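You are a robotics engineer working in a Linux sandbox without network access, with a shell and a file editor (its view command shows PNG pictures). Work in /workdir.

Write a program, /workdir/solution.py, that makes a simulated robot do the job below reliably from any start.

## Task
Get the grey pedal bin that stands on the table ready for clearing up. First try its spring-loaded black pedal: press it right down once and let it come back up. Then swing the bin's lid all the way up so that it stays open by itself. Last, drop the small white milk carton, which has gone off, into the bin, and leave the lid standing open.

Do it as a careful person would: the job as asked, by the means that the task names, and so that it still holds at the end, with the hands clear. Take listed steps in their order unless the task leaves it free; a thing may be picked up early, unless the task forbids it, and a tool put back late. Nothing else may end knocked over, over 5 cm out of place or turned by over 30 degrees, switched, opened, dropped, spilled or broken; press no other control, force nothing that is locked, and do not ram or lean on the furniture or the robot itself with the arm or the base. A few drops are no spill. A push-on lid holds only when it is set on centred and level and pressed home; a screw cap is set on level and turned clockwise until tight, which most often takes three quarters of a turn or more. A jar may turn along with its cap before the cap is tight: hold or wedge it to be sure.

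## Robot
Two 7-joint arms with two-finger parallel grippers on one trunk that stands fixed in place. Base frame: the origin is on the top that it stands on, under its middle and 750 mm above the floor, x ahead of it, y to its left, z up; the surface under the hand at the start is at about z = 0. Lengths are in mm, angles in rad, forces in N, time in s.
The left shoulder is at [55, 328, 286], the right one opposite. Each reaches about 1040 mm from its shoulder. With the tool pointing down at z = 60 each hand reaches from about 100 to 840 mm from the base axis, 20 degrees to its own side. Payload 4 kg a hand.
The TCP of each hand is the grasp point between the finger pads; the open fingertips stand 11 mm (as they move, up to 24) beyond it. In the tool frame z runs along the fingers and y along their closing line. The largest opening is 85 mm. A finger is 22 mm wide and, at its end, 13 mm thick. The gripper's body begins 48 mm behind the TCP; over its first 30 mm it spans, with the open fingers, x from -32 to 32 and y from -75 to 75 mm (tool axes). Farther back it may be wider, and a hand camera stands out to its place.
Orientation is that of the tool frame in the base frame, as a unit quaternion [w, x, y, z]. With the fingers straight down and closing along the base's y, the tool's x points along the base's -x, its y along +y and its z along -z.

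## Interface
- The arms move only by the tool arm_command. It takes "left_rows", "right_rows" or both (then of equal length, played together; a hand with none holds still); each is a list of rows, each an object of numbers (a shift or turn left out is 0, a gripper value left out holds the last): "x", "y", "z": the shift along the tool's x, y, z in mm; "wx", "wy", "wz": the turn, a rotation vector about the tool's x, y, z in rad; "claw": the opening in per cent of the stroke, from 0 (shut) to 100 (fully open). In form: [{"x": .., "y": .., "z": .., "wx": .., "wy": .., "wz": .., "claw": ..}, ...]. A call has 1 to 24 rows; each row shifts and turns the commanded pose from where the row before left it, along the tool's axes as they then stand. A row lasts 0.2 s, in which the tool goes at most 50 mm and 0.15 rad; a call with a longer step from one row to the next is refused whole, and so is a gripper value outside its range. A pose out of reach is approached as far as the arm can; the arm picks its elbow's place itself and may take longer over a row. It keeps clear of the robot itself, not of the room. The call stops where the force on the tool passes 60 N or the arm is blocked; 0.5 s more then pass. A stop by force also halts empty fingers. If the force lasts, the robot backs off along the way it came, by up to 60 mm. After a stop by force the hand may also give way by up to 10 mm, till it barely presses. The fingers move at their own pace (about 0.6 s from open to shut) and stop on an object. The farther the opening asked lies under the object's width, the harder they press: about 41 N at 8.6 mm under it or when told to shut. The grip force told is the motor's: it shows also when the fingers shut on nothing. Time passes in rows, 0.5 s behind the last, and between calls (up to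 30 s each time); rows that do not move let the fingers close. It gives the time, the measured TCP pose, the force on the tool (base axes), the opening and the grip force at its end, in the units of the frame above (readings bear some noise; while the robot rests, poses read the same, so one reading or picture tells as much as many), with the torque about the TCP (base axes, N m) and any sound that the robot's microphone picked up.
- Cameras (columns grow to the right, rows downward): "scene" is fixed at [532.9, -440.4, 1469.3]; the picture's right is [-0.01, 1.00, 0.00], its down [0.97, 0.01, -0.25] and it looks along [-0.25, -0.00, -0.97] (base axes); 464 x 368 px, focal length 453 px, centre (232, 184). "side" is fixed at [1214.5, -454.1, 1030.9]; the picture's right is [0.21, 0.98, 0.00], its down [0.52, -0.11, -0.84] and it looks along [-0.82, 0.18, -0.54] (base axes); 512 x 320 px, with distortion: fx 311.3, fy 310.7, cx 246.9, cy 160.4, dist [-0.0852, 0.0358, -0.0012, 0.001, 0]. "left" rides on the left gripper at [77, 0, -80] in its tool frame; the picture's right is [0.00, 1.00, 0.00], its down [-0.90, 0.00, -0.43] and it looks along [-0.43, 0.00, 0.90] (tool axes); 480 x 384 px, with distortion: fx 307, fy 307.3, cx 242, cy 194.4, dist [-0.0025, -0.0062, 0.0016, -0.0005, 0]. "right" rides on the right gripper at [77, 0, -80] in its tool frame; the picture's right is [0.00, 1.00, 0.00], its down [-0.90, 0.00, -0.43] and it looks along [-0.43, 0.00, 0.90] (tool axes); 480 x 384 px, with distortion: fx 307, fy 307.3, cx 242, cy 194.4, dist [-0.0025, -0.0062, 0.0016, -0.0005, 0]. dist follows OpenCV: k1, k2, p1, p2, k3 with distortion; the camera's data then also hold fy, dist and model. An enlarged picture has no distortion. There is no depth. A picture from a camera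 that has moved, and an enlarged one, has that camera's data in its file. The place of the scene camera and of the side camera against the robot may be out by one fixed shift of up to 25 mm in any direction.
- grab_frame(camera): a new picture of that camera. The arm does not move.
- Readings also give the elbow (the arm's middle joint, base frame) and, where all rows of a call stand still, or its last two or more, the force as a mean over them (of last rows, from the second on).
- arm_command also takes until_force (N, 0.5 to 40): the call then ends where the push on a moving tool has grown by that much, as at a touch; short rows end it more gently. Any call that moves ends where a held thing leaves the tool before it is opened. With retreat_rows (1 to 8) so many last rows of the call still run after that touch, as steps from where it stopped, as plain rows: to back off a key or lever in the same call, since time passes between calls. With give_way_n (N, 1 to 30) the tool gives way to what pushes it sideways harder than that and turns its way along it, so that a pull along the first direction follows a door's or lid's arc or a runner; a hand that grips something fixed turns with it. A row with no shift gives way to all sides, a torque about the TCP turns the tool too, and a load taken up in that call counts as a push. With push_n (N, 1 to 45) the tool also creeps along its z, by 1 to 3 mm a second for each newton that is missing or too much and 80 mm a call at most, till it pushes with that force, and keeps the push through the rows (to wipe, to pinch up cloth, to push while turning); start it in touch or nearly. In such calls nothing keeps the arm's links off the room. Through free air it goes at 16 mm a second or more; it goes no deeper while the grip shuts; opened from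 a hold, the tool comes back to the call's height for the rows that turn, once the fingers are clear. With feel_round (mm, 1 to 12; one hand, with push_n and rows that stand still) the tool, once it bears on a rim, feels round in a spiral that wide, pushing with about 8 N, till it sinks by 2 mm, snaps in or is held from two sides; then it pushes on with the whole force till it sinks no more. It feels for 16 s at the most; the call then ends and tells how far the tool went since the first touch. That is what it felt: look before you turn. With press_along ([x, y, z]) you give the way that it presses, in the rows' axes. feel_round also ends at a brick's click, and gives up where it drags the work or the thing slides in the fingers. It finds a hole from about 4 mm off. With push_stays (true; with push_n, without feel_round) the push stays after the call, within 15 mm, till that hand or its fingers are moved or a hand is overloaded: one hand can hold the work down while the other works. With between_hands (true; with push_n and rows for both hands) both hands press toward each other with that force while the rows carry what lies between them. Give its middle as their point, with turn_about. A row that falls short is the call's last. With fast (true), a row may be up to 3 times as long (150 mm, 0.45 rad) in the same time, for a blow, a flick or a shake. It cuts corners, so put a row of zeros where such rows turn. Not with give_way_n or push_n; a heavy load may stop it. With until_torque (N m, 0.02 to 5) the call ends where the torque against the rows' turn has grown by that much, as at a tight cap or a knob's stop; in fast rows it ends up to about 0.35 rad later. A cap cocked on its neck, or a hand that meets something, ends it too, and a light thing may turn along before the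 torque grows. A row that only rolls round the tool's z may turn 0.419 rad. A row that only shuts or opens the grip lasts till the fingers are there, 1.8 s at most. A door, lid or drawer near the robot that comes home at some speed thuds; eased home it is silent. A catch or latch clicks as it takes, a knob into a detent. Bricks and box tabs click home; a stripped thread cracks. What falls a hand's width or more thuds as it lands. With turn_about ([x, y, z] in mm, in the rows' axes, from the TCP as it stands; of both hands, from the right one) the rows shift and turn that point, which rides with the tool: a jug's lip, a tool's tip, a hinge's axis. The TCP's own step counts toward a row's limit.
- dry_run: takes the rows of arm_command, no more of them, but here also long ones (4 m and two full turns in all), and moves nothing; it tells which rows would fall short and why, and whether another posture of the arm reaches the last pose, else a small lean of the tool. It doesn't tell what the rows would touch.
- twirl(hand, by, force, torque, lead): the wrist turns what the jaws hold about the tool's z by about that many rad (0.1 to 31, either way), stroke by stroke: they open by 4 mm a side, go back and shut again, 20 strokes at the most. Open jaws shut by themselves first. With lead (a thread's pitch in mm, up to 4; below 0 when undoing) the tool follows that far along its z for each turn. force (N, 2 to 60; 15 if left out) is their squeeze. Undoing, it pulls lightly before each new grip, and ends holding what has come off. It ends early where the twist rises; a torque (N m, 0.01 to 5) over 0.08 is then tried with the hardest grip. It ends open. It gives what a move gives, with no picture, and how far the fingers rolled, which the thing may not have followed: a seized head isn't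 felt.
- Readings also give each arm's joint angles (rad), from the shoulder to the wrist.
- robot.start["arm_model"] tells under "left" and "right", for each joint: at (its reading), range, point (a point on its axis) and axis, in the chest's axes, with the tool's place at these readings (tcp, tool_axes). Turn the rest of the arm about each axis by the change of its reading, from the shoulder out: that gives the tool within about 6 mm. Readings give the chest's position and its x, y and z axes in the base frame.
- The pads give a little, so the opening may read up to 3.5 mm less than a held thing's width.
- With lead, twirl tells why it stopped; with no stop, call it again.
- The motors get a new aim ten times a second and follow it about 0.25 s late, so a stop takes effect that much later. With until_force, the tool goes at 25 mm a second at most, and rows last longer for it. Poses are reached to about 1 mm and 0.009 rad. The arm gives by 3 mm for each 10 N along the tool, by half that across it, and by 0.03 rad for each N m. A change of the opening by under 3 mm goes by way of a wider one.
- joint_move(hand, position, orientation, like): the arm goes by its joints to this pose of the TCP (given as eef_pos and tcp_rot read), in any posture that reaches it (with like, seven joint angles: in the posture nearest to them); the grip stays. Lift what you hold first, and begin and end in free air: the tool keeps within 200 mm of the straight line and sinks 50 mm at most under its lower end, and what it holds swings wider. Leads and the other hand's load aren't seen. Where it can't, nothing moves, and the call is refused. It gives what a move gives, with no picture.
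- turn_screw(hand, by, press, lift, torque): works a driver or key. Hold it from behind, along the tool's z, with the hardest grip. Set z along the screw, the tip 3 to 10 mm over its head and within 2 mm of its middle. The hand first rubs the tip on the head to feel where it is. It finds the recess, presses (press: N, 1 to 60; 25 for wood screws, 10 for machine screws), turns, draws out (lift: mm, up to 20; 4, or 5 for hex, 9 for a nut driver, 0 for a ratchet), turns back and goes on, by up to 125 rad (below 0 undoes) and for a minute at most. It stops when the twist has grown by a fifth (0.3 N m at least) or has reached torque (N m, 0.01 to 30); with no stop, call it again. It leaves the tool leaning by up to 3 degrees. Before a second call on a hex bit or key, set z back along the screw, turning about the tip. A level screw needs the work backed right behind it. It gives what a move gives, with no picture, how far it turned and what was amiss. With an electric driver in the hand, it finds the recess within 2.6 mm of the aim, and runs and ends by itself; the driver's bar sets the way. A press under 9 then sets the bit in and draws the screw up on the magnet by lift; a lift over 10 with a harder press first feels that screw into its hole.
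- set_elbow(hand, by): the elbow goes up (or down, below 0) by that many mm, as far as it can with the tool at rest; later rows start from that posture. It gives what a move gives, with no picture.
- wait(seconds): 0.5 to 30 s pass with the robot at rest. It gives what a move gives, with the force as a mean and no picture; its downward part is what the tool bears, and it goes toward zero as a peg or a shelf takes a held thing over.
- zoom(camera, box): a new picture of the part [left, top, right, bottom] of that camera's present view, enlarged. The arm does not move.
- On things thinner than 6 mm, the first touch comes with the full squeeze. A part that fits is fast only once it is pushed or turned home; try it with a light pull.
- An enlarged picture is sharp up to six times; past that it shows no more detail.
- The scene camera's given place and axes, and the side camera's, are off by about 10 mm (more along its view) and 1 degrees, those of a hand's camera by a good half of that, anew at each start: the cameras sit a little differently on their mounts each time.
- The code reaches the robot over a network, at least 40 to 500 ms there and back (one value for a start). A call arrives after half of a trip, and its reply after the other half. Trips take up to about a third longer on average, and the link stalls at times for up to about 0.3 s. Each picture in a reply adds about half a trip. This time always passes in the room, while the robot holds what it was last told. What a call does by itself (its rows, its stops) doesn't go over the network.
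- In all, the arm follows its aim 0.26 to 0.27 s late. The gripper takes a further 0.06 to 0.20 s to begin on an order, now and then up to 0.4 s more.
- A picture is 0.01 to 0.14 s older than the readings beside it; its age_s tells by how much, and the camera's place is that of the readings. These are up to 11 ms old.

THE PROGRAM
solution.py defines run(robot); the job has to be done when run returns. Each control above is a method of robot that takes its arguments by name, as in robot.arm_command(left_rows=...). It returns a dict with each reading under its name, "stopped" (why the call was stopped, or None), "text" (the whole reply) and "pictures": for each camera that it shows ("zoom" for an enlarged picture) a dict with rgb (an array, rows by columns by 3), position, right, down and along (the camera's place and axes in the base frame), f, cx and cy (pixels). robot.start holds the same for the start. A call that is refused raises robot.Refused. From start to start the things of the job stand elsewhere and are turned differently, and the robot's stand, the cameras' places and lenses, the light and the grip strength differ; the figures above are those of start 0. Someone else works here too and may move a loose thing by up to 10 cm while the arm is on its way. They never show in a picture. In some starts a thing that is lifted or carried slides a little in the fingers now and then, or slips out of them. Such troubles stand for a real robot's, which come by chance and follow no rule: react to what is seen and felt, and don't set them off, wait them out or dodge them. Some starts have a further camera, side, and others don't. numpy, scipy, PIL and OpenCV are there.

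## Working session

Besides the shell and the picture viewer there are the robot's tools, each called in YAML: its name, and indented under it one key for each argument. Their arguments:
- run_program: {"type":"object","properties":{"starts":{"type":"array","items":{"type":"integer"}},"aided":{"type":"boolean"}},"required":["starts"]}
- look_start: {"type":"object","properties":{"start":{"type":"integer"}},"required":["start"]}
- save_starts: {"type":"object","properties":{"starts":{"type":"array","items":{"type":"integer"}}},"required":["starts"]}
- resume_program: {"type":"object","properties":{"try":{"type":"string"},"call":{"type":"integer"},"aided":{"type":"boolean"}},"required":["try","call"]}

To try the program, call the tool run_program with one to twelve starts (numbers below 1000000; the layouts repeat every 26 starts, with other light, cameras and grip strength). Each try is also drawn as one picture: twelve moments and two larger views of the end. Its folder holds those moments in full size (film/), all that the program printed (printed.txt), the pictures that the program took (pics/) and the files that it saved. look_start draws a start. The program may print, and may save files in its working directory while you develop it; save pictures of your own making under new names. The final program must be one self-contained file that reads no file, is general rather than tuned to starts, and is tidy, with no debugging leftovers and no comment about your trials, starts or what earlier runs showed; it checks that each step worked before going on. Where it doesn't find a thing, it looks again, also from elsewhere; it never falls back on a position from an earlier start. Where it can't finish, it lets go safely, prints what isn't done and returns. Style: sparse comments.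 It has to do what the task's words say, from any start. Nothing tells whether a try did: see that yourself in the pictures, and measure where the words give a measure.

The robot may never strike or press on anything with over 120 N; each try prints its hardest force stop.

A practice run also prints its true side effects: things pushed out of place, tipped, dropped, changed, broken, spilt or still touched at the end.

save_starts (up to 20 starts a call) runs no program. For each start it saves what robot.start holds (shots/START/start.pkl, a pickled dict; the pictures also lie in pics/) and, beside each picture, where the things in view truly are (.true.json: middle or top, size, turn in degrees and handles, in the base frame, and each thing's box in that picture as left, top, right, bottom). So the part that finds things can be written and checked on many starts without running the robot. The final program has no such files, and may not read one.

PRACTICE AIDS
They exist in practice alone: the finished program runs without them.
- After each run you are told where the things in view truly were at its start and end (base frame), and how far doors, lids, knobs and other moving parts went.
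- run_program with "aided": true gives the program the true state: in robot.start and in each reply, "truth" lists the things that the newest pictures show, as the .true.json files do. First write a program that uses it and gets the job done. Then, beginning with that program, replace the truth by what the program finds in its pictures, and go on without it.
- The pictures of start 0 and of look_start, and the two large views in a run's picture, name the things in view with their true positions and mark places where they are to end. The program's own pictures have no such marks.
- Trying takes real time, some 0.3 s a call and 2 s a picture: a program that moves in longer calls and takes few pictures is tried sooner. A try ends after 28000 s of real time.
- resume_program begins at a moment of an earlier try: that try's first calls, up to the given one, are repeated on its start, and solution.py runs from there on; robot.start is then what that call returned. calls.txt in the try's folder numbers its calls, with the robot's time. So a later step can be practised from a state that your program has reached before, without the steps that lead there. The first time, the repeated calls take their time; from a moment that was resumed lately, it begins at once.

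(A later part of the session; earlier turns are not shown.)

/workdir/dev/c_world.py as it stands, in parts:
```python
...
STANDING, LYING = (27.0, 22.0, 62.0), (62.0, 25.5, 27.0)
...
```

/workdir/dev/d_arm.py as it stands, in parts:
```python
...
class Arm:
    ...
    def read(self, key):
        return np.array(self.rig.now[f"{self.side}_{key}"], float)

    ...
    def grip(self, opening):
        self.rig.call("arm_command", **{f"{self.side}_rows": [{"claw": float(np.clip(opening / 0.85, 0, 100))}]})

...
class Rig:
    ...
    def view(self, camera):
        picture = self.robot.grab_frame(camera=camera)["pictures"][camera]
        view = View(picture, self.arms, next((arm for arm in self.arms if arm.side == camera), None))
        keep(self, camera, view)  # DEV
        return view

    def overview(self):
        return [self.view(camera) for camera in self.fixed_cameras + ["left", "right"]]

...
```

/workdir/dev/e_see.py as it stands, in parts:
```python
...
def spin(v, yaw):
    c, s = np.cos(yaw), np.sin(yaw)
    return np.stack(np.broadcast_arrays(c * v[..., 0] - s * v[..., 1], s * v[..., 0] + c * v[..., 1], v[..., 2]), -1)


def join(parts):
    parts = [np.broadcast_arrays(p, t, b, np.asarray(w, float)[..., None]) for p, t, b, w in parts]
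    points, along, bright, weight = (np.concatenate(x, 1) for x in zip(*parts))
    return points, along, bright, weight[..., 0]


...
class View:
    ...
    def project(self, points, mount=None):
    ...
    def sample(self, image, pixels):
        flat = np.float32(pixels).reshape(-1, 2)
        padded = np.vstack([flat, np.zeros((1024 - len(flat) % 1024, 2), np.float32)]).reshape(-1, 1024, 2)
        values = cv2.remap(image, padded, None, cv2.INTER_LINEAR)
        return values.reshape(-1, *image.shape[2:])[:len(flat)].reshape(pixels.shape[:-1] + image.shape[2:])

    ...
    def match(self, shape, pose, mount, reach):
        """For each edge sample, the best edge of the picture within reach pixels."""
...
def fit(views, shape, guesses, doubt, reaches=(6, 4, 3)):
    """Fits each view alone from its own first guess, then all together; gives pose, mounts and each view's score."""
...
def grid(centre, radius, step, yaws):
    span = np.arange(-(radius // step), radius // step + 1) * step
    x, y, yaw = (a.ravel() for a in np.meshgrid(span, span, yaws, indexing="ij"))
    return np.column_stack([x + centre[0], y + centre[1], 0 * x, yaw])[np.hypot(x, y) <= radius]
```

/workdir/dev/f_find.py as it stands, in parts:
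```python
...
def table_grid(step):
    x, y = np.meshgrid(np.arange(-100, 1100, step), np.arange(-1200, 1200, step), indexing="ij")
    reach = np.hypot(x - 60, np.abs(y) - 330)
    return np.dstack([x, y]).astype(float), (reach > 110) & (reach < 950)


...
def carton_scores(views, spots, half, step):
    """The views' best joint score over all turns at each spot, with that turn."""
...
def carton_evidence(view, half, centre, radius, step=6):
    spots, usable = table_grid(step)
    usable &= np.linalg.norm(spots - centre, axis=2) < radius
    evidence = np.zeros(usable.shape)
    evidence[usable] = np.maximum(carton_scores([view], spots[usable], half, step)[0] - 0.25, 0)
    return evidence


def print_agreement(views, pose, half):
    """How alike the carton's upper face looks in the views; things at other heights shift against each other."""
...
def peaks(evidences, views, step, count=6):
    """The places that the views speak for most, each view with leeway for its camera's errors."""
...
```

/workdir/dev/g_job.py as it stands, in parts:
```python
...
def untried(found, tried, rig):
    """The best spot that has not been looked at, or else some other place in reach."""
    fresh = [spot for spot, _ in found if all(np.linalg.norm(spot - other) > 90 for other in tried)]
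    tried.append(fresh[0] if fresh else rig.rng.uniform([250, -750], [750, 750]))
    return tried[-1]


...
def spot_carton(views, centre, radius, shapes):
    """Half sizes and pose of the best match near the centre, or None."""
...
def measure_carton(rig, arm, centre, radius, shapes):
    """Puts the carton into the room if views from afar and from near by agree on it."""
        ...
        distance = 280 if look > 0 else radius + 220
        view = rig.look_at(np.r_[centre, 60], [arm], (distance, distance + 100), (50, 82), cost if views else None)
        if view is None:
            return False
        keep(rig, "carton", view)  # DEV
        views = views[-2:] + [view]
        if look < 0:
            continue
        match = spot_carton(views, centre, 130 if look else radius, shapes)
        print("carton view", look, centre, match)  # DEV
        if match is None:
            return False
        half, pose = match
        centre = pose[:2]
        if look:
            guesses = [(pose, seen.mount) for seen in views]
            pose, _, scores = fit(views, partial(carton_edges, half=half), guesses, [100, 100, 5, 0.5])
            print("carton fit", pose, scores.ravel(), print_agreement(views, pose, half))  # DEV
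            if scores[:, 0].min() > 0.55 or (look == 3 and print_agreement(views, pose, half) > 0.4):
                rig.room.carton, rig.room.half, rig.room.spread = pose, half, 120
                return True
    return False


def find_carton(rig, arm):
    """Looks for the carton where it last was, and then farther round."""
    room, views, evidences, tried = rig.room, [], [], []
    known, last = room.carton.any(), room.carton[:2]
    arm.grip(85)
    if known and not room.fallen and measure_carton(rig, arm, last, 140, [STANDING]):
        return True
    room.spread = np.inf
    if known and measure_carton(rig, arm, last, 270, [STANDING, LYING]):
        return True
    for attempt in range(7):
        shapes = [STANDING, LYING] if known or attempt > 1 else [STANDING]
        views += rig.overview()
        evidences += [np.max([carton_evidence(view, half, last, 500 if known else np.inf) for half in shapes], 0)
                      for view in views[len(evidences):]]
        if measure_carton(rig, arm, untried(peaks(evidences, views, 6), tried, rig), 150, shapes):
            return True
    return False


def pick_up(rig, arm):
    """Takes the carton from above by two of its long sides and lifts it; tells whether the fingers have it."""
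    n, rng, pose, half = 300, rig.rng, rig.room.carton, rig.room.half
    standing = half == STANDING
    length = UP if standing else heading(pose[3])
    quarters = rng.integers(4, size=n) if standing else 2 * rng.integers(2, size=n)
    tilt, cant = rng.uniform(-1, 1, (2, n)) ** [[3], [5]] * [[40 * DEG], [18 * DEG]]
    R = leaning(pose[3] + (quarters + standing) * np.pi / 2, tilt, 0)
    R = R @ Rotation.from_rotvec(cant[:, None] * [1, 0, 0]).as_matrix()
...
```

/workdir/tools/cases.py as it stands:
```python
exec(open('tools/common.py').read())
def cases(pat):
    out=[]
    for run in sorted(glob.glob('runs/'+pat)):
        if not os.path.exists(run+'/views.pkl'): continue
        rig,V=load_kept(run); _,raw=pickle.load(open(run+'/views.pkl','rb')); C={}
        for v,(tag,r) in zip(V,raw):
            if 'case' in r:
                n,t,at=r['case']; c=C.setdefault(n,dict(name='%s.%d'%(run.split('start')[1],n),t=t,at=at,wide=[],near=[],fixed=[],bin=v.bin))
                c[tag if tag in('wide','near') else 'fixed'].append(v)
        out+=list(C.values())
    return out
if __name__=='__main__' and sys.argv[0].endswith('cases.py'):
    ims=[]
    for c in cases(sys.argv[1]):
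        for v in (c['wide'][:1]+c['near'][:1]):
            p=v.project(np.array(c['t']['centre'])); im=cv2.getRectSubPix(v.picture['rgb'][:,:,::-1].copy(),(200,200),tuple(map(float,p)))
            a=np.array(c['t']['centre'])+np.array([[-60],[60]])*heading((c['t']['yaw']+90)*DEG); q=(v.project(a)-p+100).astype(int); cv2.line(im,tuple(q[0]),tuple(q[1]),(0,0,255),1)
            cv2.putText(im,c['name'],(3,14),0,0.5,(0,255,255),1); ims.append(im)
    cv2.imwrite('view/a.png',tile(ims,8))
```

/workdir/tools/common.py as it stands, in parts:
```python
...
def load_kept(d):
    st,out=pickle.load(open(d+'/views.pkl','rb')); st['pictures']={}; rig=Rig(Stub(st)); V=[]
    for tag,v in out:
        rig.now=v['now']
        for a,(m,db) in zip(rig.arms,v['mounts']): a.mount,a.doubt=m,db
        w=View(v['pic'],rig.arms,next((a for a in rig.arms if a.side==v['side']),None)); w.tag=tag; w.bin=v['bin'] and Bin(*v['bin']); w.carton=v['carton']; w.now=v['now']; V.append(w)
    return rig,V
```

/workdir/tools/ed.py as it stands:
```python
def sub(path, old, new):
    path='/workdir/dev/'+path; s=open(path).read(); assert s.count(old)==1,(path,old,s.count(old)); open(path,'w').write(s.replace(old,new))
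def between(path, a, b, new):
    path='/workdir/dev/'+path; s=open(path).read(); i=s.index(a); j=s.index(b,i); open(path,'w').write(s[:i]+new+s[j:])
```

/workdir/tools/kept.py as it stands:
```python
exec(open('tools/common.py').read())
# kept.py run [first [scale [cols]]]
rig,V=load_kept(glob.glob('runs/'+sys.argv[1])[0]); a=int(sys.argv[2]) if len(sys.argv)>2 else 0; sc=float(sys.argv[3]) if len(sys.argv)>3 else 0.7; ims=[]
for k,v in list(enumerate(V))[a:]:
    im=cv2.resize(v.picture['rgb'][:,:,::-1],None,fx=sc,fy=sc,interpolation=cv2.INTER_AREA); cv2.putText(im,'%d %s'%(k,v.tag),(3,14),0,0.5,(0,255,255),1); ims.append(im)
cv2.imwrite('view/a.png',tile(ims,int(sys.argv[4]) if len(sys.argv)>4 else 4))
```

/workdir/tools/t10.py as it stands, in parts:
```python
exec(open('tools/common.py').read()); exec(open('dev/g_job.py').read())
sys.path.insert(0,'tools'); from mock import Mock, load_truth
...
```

```bash
cd /workdir && grep -v -e '  hop' -e viewpoints -e '  pedal' runs/024_start189/log.txt | cut -c1-200 | head -90
```

```text
bin first [560. 732.] [553.   716.71   0.08  -0.  ] [ 0.61  0.37  7.72 -0.    0.   -0.  ] 0.7144399448369885
bin view 315.0 [array([552.09, 723.36,   0.13,   0.  ]), array([-2.24,  0.05, 10.09, -0.  ,  0.  , -0.  ])] 0.8096926923753934
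bin view 315.0 [array([557.49, 716.43,   0.06,   0.  ]), array([ 0.75,  0.6 ,  4.11, -0.  ,  0.01, -0.  ])] 0.7853176040762022
bin fit [551.4  721.03   0.92   0.  ] 315.0 [-4.38 -0.33  7.7  -0.01  0.01 -0.01] [0.7  1.   0.8  0.7  0.77 0.99] [0.75 0.75 0.57]
     (27.0, 22.0, 62.0) 0.62 [-154.  309.] 168.0
carton view 0 [-94. 234.] ((27.0, 22.0, 62.0), array([-154.  ,  309.  ,    0.  ,    2.93]))
     (27.0, 22.0, 62.0) 0.35 [-244.  234.] 168.0
carton view 1 [-154.  309.] None
  REFUSED [-1.82 -0.05  2.52  0.78  0.68  0.67 -0.86] [-1.81 -0.16  2.59  0.97  0.71  0.93 -0.82] it found no way there; nothing moved
     (27.0, 22.0, 62.0) 0.55 [759. 330.] 132.0
carton view 0 [734. 210.] ((27.0, 22.0, 62.0), array([759. , 330. ,   0. ,   2.3]))
     (27.0, 22.0, 62.0) 0.59 [724. 210.] 12.0
carton view 1 [759. 330.] ((27.0, 22.0, 62.0), array([724.  , 210.  ,   0.  ,   0.21]))
carton fit [722.36 209.47   0.09   0.21] [0.5  1.   0.69 0.66] 0.7235273616882746
     (27.0, 22.0, 62.0) 0.57 [719. 210.] 0.0
carton view 2 [724. 210.] ((27.0, 22.0, 62.0), array([719., 210.,   0.,   0.]))
carton fit [720.56 210.1    0.84   0.13] [0.47 1.   0.56 0.66 0.57 1.  ] 0.3020298076327594
     (27.0, 22.0, 62.0) 0.61 [719. 210.] 12.0
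carton view 3 [719. 210.] ((27.0, 22.0, 62.0), array([719.  , 210.  ,   0.  ,   0.21]))
carton fit [721.08 208.83   1.27   0.19] [0.68 0.66 0.47 1.   0.55 1.  ] 0.27685916862914983
     (27.0, 22.0, 62.0) 0.67 [719. 207.] 12.0
     (62.0, 25.5, 27.0) 0.40 [754. 217.] 12.0
carton view 0 [824. 252.] ((27.0, 22.0, 62.0), array([719.  , 207.  ,   0.  ,   0.21]))
     (27.0, 22.0, 62.0) 0.62 [719. 207.] 12.0
     (62.0, 25.5, 27.0) 0.41 [749. 217.] 12.0
carton view 1 [719. 207.] ((27.0, 22.0, 62.0), array([719.  , 207.  ,   0.  ,   0.21]))
carton fit [722.19 210.08   0.89   0.17] [0.59 1.   0.83 1.   0.5  1.  ] 0.3648753000565867
     (27.0, 22.0, 62.0) 0.63 [719. 207.] 12.0
     (62.0, 25.5, 27.0) 0.33 [749. 217.] 12.0
carton view 2 [719. 207.] ((27.0, 22.0, 62.0), array([719.  , 207.  ,   0.  ,   0.21]))
carton fit [722.48 210.51   0.51   0.17] [0.83 1.   0.5  1.   0.64 1.  ] 0.3132883425239097
     (27.0, 22.0, 62.0) 0.57 [719. 212.] 12.0
     (62.0, 25.5, 27.0) 0.35 [749. 217.] 12.0
carton view 3 [719. 207.] ((27.0, 22.0, 62.0), array([719.  , 212.  ,   0.  ,   0.21]))
carton fit [722.28 210.27   0.15   0.16] [0.51 1.   0.64 1.   0.61 1.  ] 0.32814100001309987
     (27.0, 22.0, 62.0) 0.33 [ -45. 1149.] 132.0
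     (62.0, 25.5, 27.0) 0.37 [  -5. 1224.] 144.0
carton view 0 [ -40. 1134.] ((62.0, 25.5, 27.0), array([  -5.  , 1224.  ,    0.  ,    2.51]))
     (27.0, 22.0, 62.0) 0.38 [  25. 1199.] 48.0
     (62.0, 25.5, 27.0) 0.33 [  -5. 1224.] 144.0
carton view 1 [  -5. 1224.] ((62.0, 25.5, 27.0), array([  -5.  , 1224.  ,    0.  ,    2.51]))
carton fit [  -4.3  1228.3     3.26    2.43] [0.26 1.   0.53 1.   0.23 1.  ] 0.7016470577509857
     (27.0, 22.0, 62.0) 0.31 [  15. 1199.] 144.0
     (62.0, 25.5, 27.0) 0.44 [ -70. 1169.] 132.0
carton view 2 [  -5. 1224.] ((62.0, 25.5, 27.0), array([ -70. , 1169. ,    0. ,    2.3]))
carton fit [ -71.2  1168.85   -5.82    2.32] [0.42 1.   0.43 1.   0.59 1.  ] 0.8031695941134319
     (27.0, 22.0, 62.0) 0.21 [ -45. 1284.] 48.0
     (62.0, 25.5, 27.0) 0.31 [  10. 1194.] 48.0
carton view 3 [ -70. 1169.] ((62.0, 25.5, 27.0), array([  10.  , 1194.  ,    0.  ,    0.84]))
carton fit [  10.15 1191.89    2.71    0.84] [0.39 1.   0.18 1.   0.26 1.  ] 0
     (27.0, 22.0, 62.0) 0.25 [825. 325.] 132.0
     (62.0, 25.5, 27.0) 0.29 [845. 280.] 36.0
carton view 0 [830. 420.] ((62.0, 25.5, 27.0), array([845.  , 280.  ,   0.  ,   0.63]))
     (27.0, 22.0, 62.0) 0.29 [800. 270.] 36.0
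     (62.0, 25.5, 27.0) 0.42 [840. 275.] 36.0
carton view 1 [845. 280.] ((62.0, 25.5, 27.0), array([840.  , 275.  ,   0.  ,   0.63]))
carton fit [842.39 274.74   0.68   0.61] [0.26 1.   0.4  0.87 0.56 1.  ] 0.05838410121632833
     (27.0, 22.0, 62.0) 0.27 [790. 275.] 132.0
     (62.0, 25.5, 27.0) 0.42 [840. 275.] 36.0
carton view 2 [840. 275.] ((62.0, 25.5, 27.0), array([840.  , 275.  ,   0.  ,   0.63]))
carton fit [842.23 275.82   3.08   0.6 ] [0.4  0.87 0.55 1.   0.19 1.  ] 0.09593494462842804
     (27.0, 22.0, 62.0) 0.41 [725. 215.] 108.0
     (62.0, 25.5, 27.0) 0.30 [840. 275.] 36.0
carton view 3 [840. 275.] ((62.0, 25.5, 27.0), array([840.  , 275.  ,   0.  ,   0.63]))
carton fit [842.5  276.41   2.23   0.61] [0.56 1.   0.19 1.   0.12 1.  ] 0
     (27.0, 22.0, 62.0) 0.00 [246.4  108.82] 0.0
     (62.0, 25.5, 27.0) 0.00 [246.4  108.82] 0.0
carton view 0 [396.4  108.82] None
     (27.0, 22.0, 62.0) 0.00 [383.35 435.56] 0.0
     (62.0, 25.5, 27.0) 0.00 [383.35 435.56] 0.0
carton view 0 [533.35 435.56] None
  begin 823 327 free 22 cost 3.9 [ 0.1   1.04  0.98  0.94 -0.43  1.34  1.53]
in place 0.744821068457544
eased 
  begin 384 45 free 22 cost 3.7 [ 0.27  1.15  0.35  0.99 -1.87 -1.57 -0.51]
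  REFUSED [ 0.42  0.8   0.9   1.42 -0.88  0.02  0.76] [ 0.34  0.97  0.62  1.21 -1.35 -0.78  0.1 ] it found no way there; nothing moved
  REFUSED [ 0.42  0.8   0.9   1.42 -0.88  0.02  0.76] [ 0.34  0.97  0.63  1.21 -1.37 -0.78  0.12] it found no way there; nothing moved
  begin 384 44 free 16 cost 3.5 [ 0.39  1.24  0.79  0.88  0.85  1.45 -0.32]
in place 0.6086691768577822
  lid 2 t 367.6 p [645.7, 606.0, 406.2] F [-0.5, -1.1, -0.7] w 0.0 q [0.387, 1.014, 0.822, 1.084, 0.899, 1.339, -0.264] stop None | 
  lid 5 t 370.8 p [612.0, 641.2, 502.9] F [0.4, -0.3, -1.0] w 0.0 q [0.326, 0.833, 0.822, 1.014, 0.892, 1.365, -0.051] stop None | 
  lid 8 t 373.9 p [553.6, 700.6, 571.4] F [-0.3, -0.3, 0.1] w 0.0 q [0.225, 0.668, 0.813, 0.984, 0.869, 1.346, 0.131] stop None | 
  lid 11 t 377.2 p [481.1, 774.7, 599.2] F [0.5, -0.6, 0.1] w 0.0 q [0.084, 0.539, 0.801, 1.018, 0.829, 1.265, 0.257] stop None | 
  lid end t 381.2 p [462.3, 793.7, 598.4] F [0.5, -0.2, 0.8] w 0.0 q [0.047, 0.515, 0.799, 1.042, 0.82, 1.232, 0.274] stop stopped in row 16 (left hand): the force on the tool changed by as much as wa
lid 0.7316089081480952 0.0
     (27.0, 22.0, 62.0) 0.61 [-129.  259.] 168.0
carton view 0 [-94. 234.] ((27.0, 22.0, 62.0), array([-129.  ,  259.  ,    0.  ,    2.93]))
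     (27.0, 22.0, 62.0) 0.33 [-204.  229.] 168.0
carton view 1 [-129.  259.] None
     (27.0, 22.0, 62.0) 0.60 [824. 240.] 119.99999999999999
```

```bash
cd /workdir && python3 tools/kept.py 024_start189 0 0.42 9; grep -v -e '  hop' -e viewpoints -e '  pedal' runs/024_start189/log.txt | cut -c1-200 | tail -n +91 | grep -v '^     '
```

```text
carton view 0 [734. 210.] ((27.0, 22.0, 62.0), array([824.  , 240.  ,   0.  ,   2.09]))
carton view 1 [824. 240.] ((27.0, 22.0, 62.0), array([724.  , 210.  ,   0.  ,   0.21]))
carton fit [722.15 210.27  -1.05   0.21] [0.55 1.   0.89 0.79] 0.5540687944422936
  begin 164 130 free 90 cost 2.4 [ 0.07  0.92 -0.01  0.69 -0.15  1.48 -1.85]
pregrasp [ 0.09 -2.26 -0.03  0.01] [[0.8 1. ]] -9.301903129568485 0.0037962412735490733 2
down t 477.9 p [721.7, 210.7, 102.0] F [0.0, -0.4, 0.4] w 84.9 q [0.112, 1.011, 0.016, 0.89, -0.182, 1.194, -1.82] stop None | 
gripped t 479.8 p [721.5, 210.6, 102.2] F [0.3, 0.3, 0.0] w 57.6 q [0.112, 1.012, 0.016, 0.887, -0.182, 1.196, -1.82] stop None | 
lifted t 483.4 p [722.9, 210.2, 212.4] F [0.4, -0.3, -2.8] w 57.6 q [0.115, 0.949, 0.033, 0.661, -0.183, 1.484, -1.866] stop None | 
Traceback (most recent call last):
  File "solution.py", line 1308, in run
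    bin_carton(rig, arm)
    ~~~~~~~~~~^^^^^^^^^^
  File "solution.py", line 1278, in bin_carton
    raise Failure("the carton could not be brought over the bin")
<run_path>.Failure: the carton could not be brought over the bin

Not done: drop the carton into the bin, leave the lid standing open (the carton could not be brought over the bin).
  begin 100 74 free 45 cost 0.3 [ 0.42  1.    1.05  0.75 -0.99  1.63 -1.88]
  REFUSED [ 0.24  1.01  1.36  0.04 -1.5   2.04 -2.06] [ 0.42  1.    1.05  0.75 -0.99  1.63 -1.88] it found no way there; nothing moved
  REFUSED [ 0.24  1.01  1.36  0.04 -1.5   2.04 -2.06] [ 0.42  1.    1.05  0.75 -0.99  1.63 -1.88] it found no way there; nothing moved
  begin 100 63 free 45 cost 0.2 [ 0.31  0.95  0.67  0.69 -0.69  1.57 -1.84]
  REFUSED [ 0.24  1.01  1.36  0.04 -1.5   2.04 -2.06] [ 0.31  0.95  0.67  0.69 -0.69  1.57 -1.84] it found no way there; nothing moved
  REFUSED [ 0.24  1.01  1.36  0.04 -1.5   2.04 -2.06] [ 0.31  0.95  0.67  0.69 -0.69  1.57 -1.84] it found no way there; nothing moved
  begin 100 60 free 45 cost 0.7 [ 0.49  0.98  1.08  0.84 -0.95  1.55 -2.25]
  REFUSED [ 0.24  1.01  1.36  0.04 -1.5   2.04 -2.06] [ 0.49  0.98  1.08  0.84 -0.95  1.55 -2.25] it found no way there; nothing moved
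  REFUSED [ 0.24  1.01  1.36  0.04 -1.5   2.04 -2.06] [ 0.49  0.98  1.08  0.84 -0.95  1.55 -2.25] it found no way there; nothing moved
  begin 100 57 free 45 cost 0.7 [ 0.53  1.06  1.33  0.84 -1.17  1.65 -2.17]
let go at [721.  210.7 102.4] 507.6 
END t 510.2
```

View /workdir/view/a.png

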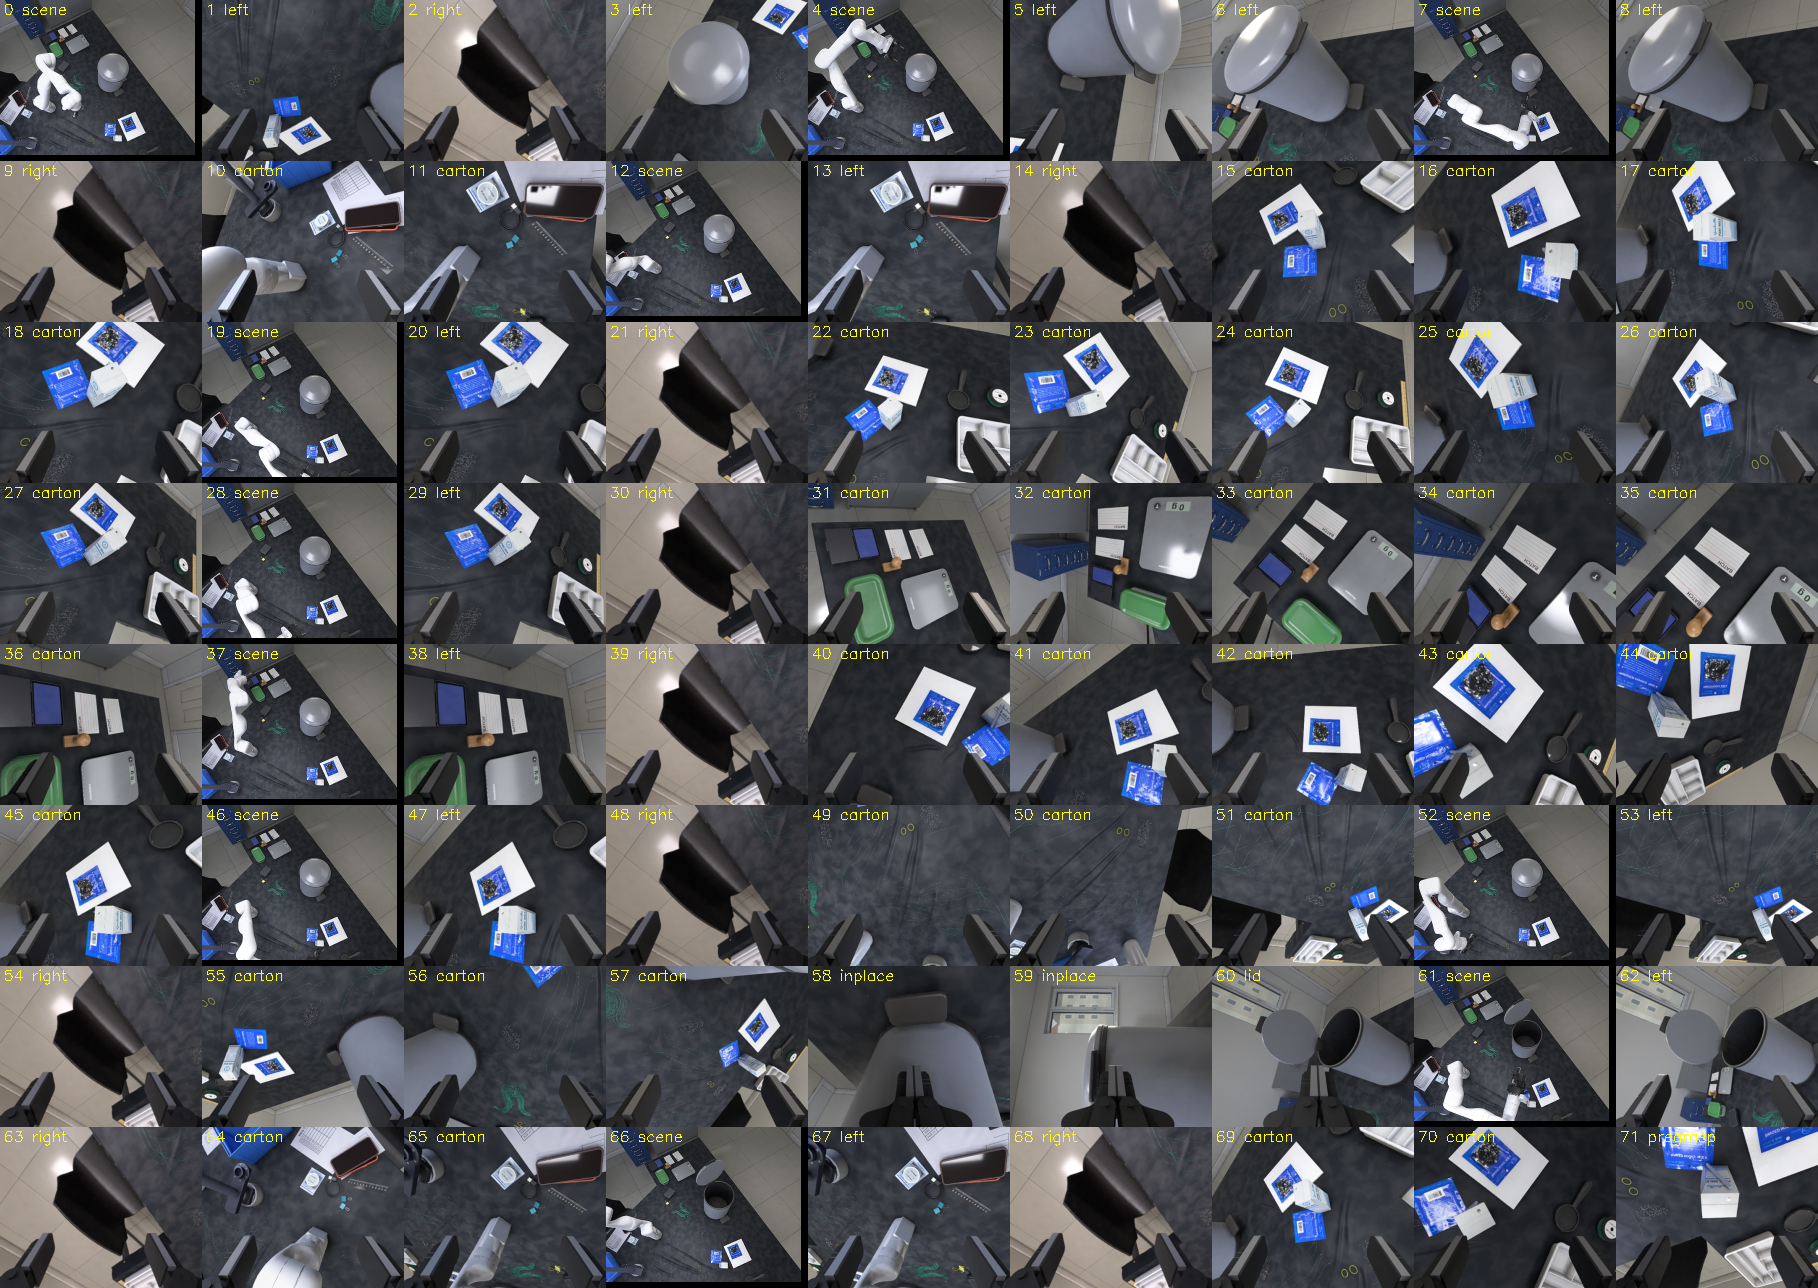

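```bash
cd /workdir && python3 - <<'E'
exec(open('tools/ed.py').read())
between('f_find.py','def print_agreement','def peaks','''def shows_top(views, pose, half):
    """Whether the print over the pose agrees between the views, and best at the height of the carton's top."""
    x, y = np.meshgrid(*[np.arange(7 - h, h - 6, 2.0) for h in half[:2]])
    heights, agreement = np.arange(0, 2 * half[2] + 20, 2), []
    for z in heights:
        face = np.r_[pose[:2], z] + spin(np.dstack([x, y, 0 * x]), pose[3])
        patches = [cv2.GaussianBlur(view.sample(view.light, view.project(face)), (0, 0), 1.0) for view in views]
        covariance = np.cov([patch.ravel() for patch in patches])
        spread = np.sqrt(np.diag(covariance) + 0.02 ** 2)
        agreement.append((covariance / np.outer(spread, spread))[np.triu_indices(len(views), 1)].mean())
    print("    top", max(agreement), heights[np.argmax(agreement)])  # DEV
    return max(agreement) > 0.4 and heights[np.argmax(agreement)] > 2 * half[2] - 12


''')
E
cat > tools/top.py <<'E'
exec(open('tools/cases.py').read())
import builtins
def print(*a): builtins.print(*['%.2f'%x if isinstance(x,float) else x for x in a],end=' ')
for c in cases('021*'):
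    T=np.array(c['t']['centre']); spots=grid(T[:2]+[13,-9],200,5,[0])[:,:2]
    S,Y=carton_scores(c['near'],spots,LYING,5); print(c['name'],c['t']['tilt'])
    for _ in range(3):
        k=S.argmax(); d=np.linalg.norm(spots[k]-T[:2]); pose=np.r_[spots[k],0,Y[k]]
        f,_,sc=fit(c['near'],partial(carton_edges,half=LYING),[(pose,v.mount) for v in c['near']],[100,100,5,0.5])
        print('| d%d %.2f fit %.2f'%(d,S[k],sc[:,0].mean())); print(shows_top(c['near'],f,LYING)); S[np.linalg.norm(spots-spots[k],axis=1)<70]=0
    builtins.print()
rig,V=load_kept('runs/024_start189')
for idx,pose in (((32,33,34),[-4.3,1228.3,3,2.43]),((33,34,35),[-71.2,1168.85,-5,2.32]),((42,43,44),[842.2,275.8,3,.6])):
    print(shows_top([V[i] for i in idx],np.array(pose),LYING)); builtins.print()
E
python3 tools/top.py
```

```text
1.0 92 | d5 0.70 fit 0.77     top 0.92 50.00 True | d149 0.27 fit 0.42     top 0.97 12.00 False | d185 0.23 fit 0.19     top 0.39 60.00 False 
10.0 91 | d2 0.50 fit 0.48     top 0.88 56.00 True | d69 0.30 fit 0.25     top 0.57 26.00 False | d164 0.30 fit 0.36     top 0.78 18.00 False 
12.0 4 | d17 0.29 fit 0.28     top 0.27 10.00 False | d171 0.21 fit 0.16     top 0.94 36.00 False | d174 0.15 fit 0.12     top 0.98 18.00 False 
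12.1 87 | d2 0.72 fit 0.72     top 0.88 52.00 True | d144 0.31 fit 0.37     top 0.97 12.00 False | d194 0.25 fit 0.24     top 0.58 0.00 False 
12.2 88 | d2 0.74 fit 0.73     top 0.90 52.00 True | d146 0.46 fit 0.54     top 0.55 6.00 False | d162 0.24 fit 0.31     top 0.75 72.00 True 
12.3 94 | d2 0.72 fit 0.71     top 0.90 50.00 True | d122 0.30 fit 0.27     top 0.94 12.00 False | d106 0.27 fit 0.27     top 0.24 28.00 False 
16.0 121 | d7 0.38 fit 0.34     top 0.49 64.00 True | d168 0.37 fit 0.39     top 0.21 12.00 False | d149 0.29 fit 0.26     top 0.21 14.00 False 
16.1 89 | d2 0.68 fit 0.77     top 0.90 50.00 True | d125 0.26 fit 0.34     top 0.40 8.00 False | d153 0.24 fit 0.33     top 0.42 8.00 False 
4.0 92 | d3 0.70 fit 0.75     top 0.83 52.00 True | d144 0.36 fit 0.44     top 0.66 24.00 False | d133 0.28 fit 0.32     top 0.76 8.00 False 
4.1 89 | d5 0.37 fit 0.41     top 0.86 60.00 True | d71 0.28 fit 0.32     top 0.58 10.00 False | d67 0.24 fit 0.25     top 0.26 14.00 False 
4.2 90 | d2 0.75 fit 0.79     top 0.93 56.00 True | d189 0.27 fit 0.28     top 0.75 72.00 True | d118 0.19 fit 0.17     top 0.99 20.00 False 
4.3 90 | d2 0.54 fit 0.63     top 0.92 54.00 True | d110 0.25 fit 0.24     top 0.55 10.00 False | d129 0.21 fit 0.30     top 0.33 10.00 False 
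7.0 4 | d144 0.36 fit 0.33     top 0.07 28.00 False | d33 0.35 fit 0.32     top 0.84 40.00 False | d163 0.29 fit 0.45     top 0.56 10.00 False 
7.1 90 | d3 0.58 fit 0.78     top 0.94 50.00 True | d93 0.31 fit 0.21     top 0.55 6.00 False | d211 0.29 fit 0.40     top 0.13 72.00 False 
7.2 90 | d5 0.69 fit 0.73     top 0.85 56.00 True | d165 0.21 fit 0.19     top 0.96 22.00 False | d186 0.20 fit 0.21     top 0.62 0.00 False 
7.3 87 | d6 0.40 fit 0.38     top 0.88 62.00 True | d100 0.23 fit 0.28     top 0.49 10.00 False | d94 0.19 fit 0.17     top 0.94 10.00 False 
    top 0.84 0.00 False 
    top 0.80 58.00 True 
    top 0.26 0.00 False 
```

```bash
cd /workdir && python3 - <<'E'
exec(open('tools/ed.py').read())
sub('f_find.py','heights[np.argmax(agreement)] > 2 * half[2] - 12','abs(heights[np.argmax(agreement)] - 2 * half[2]) <= 12')
sub('f_find.py','np.arange(-100, 1100, step)','np.arange(60, 1100, step)')
sub('g_job.py','''            print("carton fit", pose, scores.ravel(), print_agreement(views, pose, half))  # DEV
            if scores[:, 0].min() > 0.55 or (look == 3 and print_agreement(views, pose, half) > 0.4):
''','''            print("carton fit", pose, scores.ravel())  # DEV
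            score = scores[:, 0].mean()
            if (score > 0.6 or look == 3) and (score > 0.5 if half == STANDING else shows_top(views, pose, half)):
''')
sub('g_job.py','spot_carton(views, centre, 130 if look else radius, shapes)','spot_carton(views, centre, 150 if look else radius, shapes)')
between('g_job.py','def find_carton','def pick_up','''def find_carton(rig, arm):
    """Looks for the carton where it last was, and then farther round."""
    room, views, evidences, tried = rig.room, [], [], []
    known = room.carton.any()
    arm.grip(85)
    if known and not room.fallen and measure_carton(rig, arm, room.carton[:2], 150, [STANDING]):
        return True
    room.spread = np.inf
    shapes, area = ([STANDING, LYING], (room.carton[:2], 500)) if known else ([STANDING], (arm.kin.shoulder[:2], 950))
    if known and measure_carton(rig, arm, room.carton[:2], 270, shapes):
        return True
    for _ in range(7):
        views += rig.overview()
        evidences += [np.max([carton_evidence(view, half, *area) for half in shapes], 0)
                      for view in views[len(evidences):]]
        if measure_carton(rig, arm, untried(peaks(evidences, views, 6), tried, rig), 150, shapes):
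            return True
    return False


''')
E
cat > dev/z_noside.py <<'E'

_run = run
def run(robot):
    robot.start['pictures'].pop('side', None)
    _run(robot)
E
cat > tools/brief.py <<'E'
import sys,glob,re
for d in sys.argv[1:]:
  for run in sorted(glob.glob('runs/'+d)):
    try: L=open(run+'/log.txt').read().split('\n')
    except OSError: continue
    g=lambda k:[l for l in L if l.strip().startswith(k)]
    N=lambda l:[float(x) for x in re.findall(r'-?\d+\.?\d*(?:e-?\d+)?',l)]
    f=lambda l,i=-1:'%.2f'%N(l)[i]
    j=lambda x:' '.join(x)
    print(run[5:],'bin',j(f(l) for l in g('bin first')),'/',j(f(l) for l in g('bin view')),'| cv',len(g('carton view')),'fit',j('%.2f'%(sum(N(l)[4::2])/len(N(l)[4::2])) for l in g('carton fit')),'| inpl',j(f(l) for l in g('in place')),
      '| lid',j(f(l,0) for l in L if re.match(r'lid \d',l)),'| pre',j(f(l,4) for l in g('pregrasp')),'| w',j(re.search(r' w (\S+)',l)[1] for l in g('gripped')),'| in',j(l.split()[-1] for l in g('inside')),
      '| free',j(re.search(r'free (\S+)',l)[1] for l in g('begin')),'| OFF',len(g('OFF')),'REF',len(g('REFUSED')),'vp0',sum(l.endswith(' 0') for l in g('viewpoints')))
E
tools/build.sh e_see.py f_find.py x_dev.py g_job.py z_noside.py
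```

```text
(no output)
```

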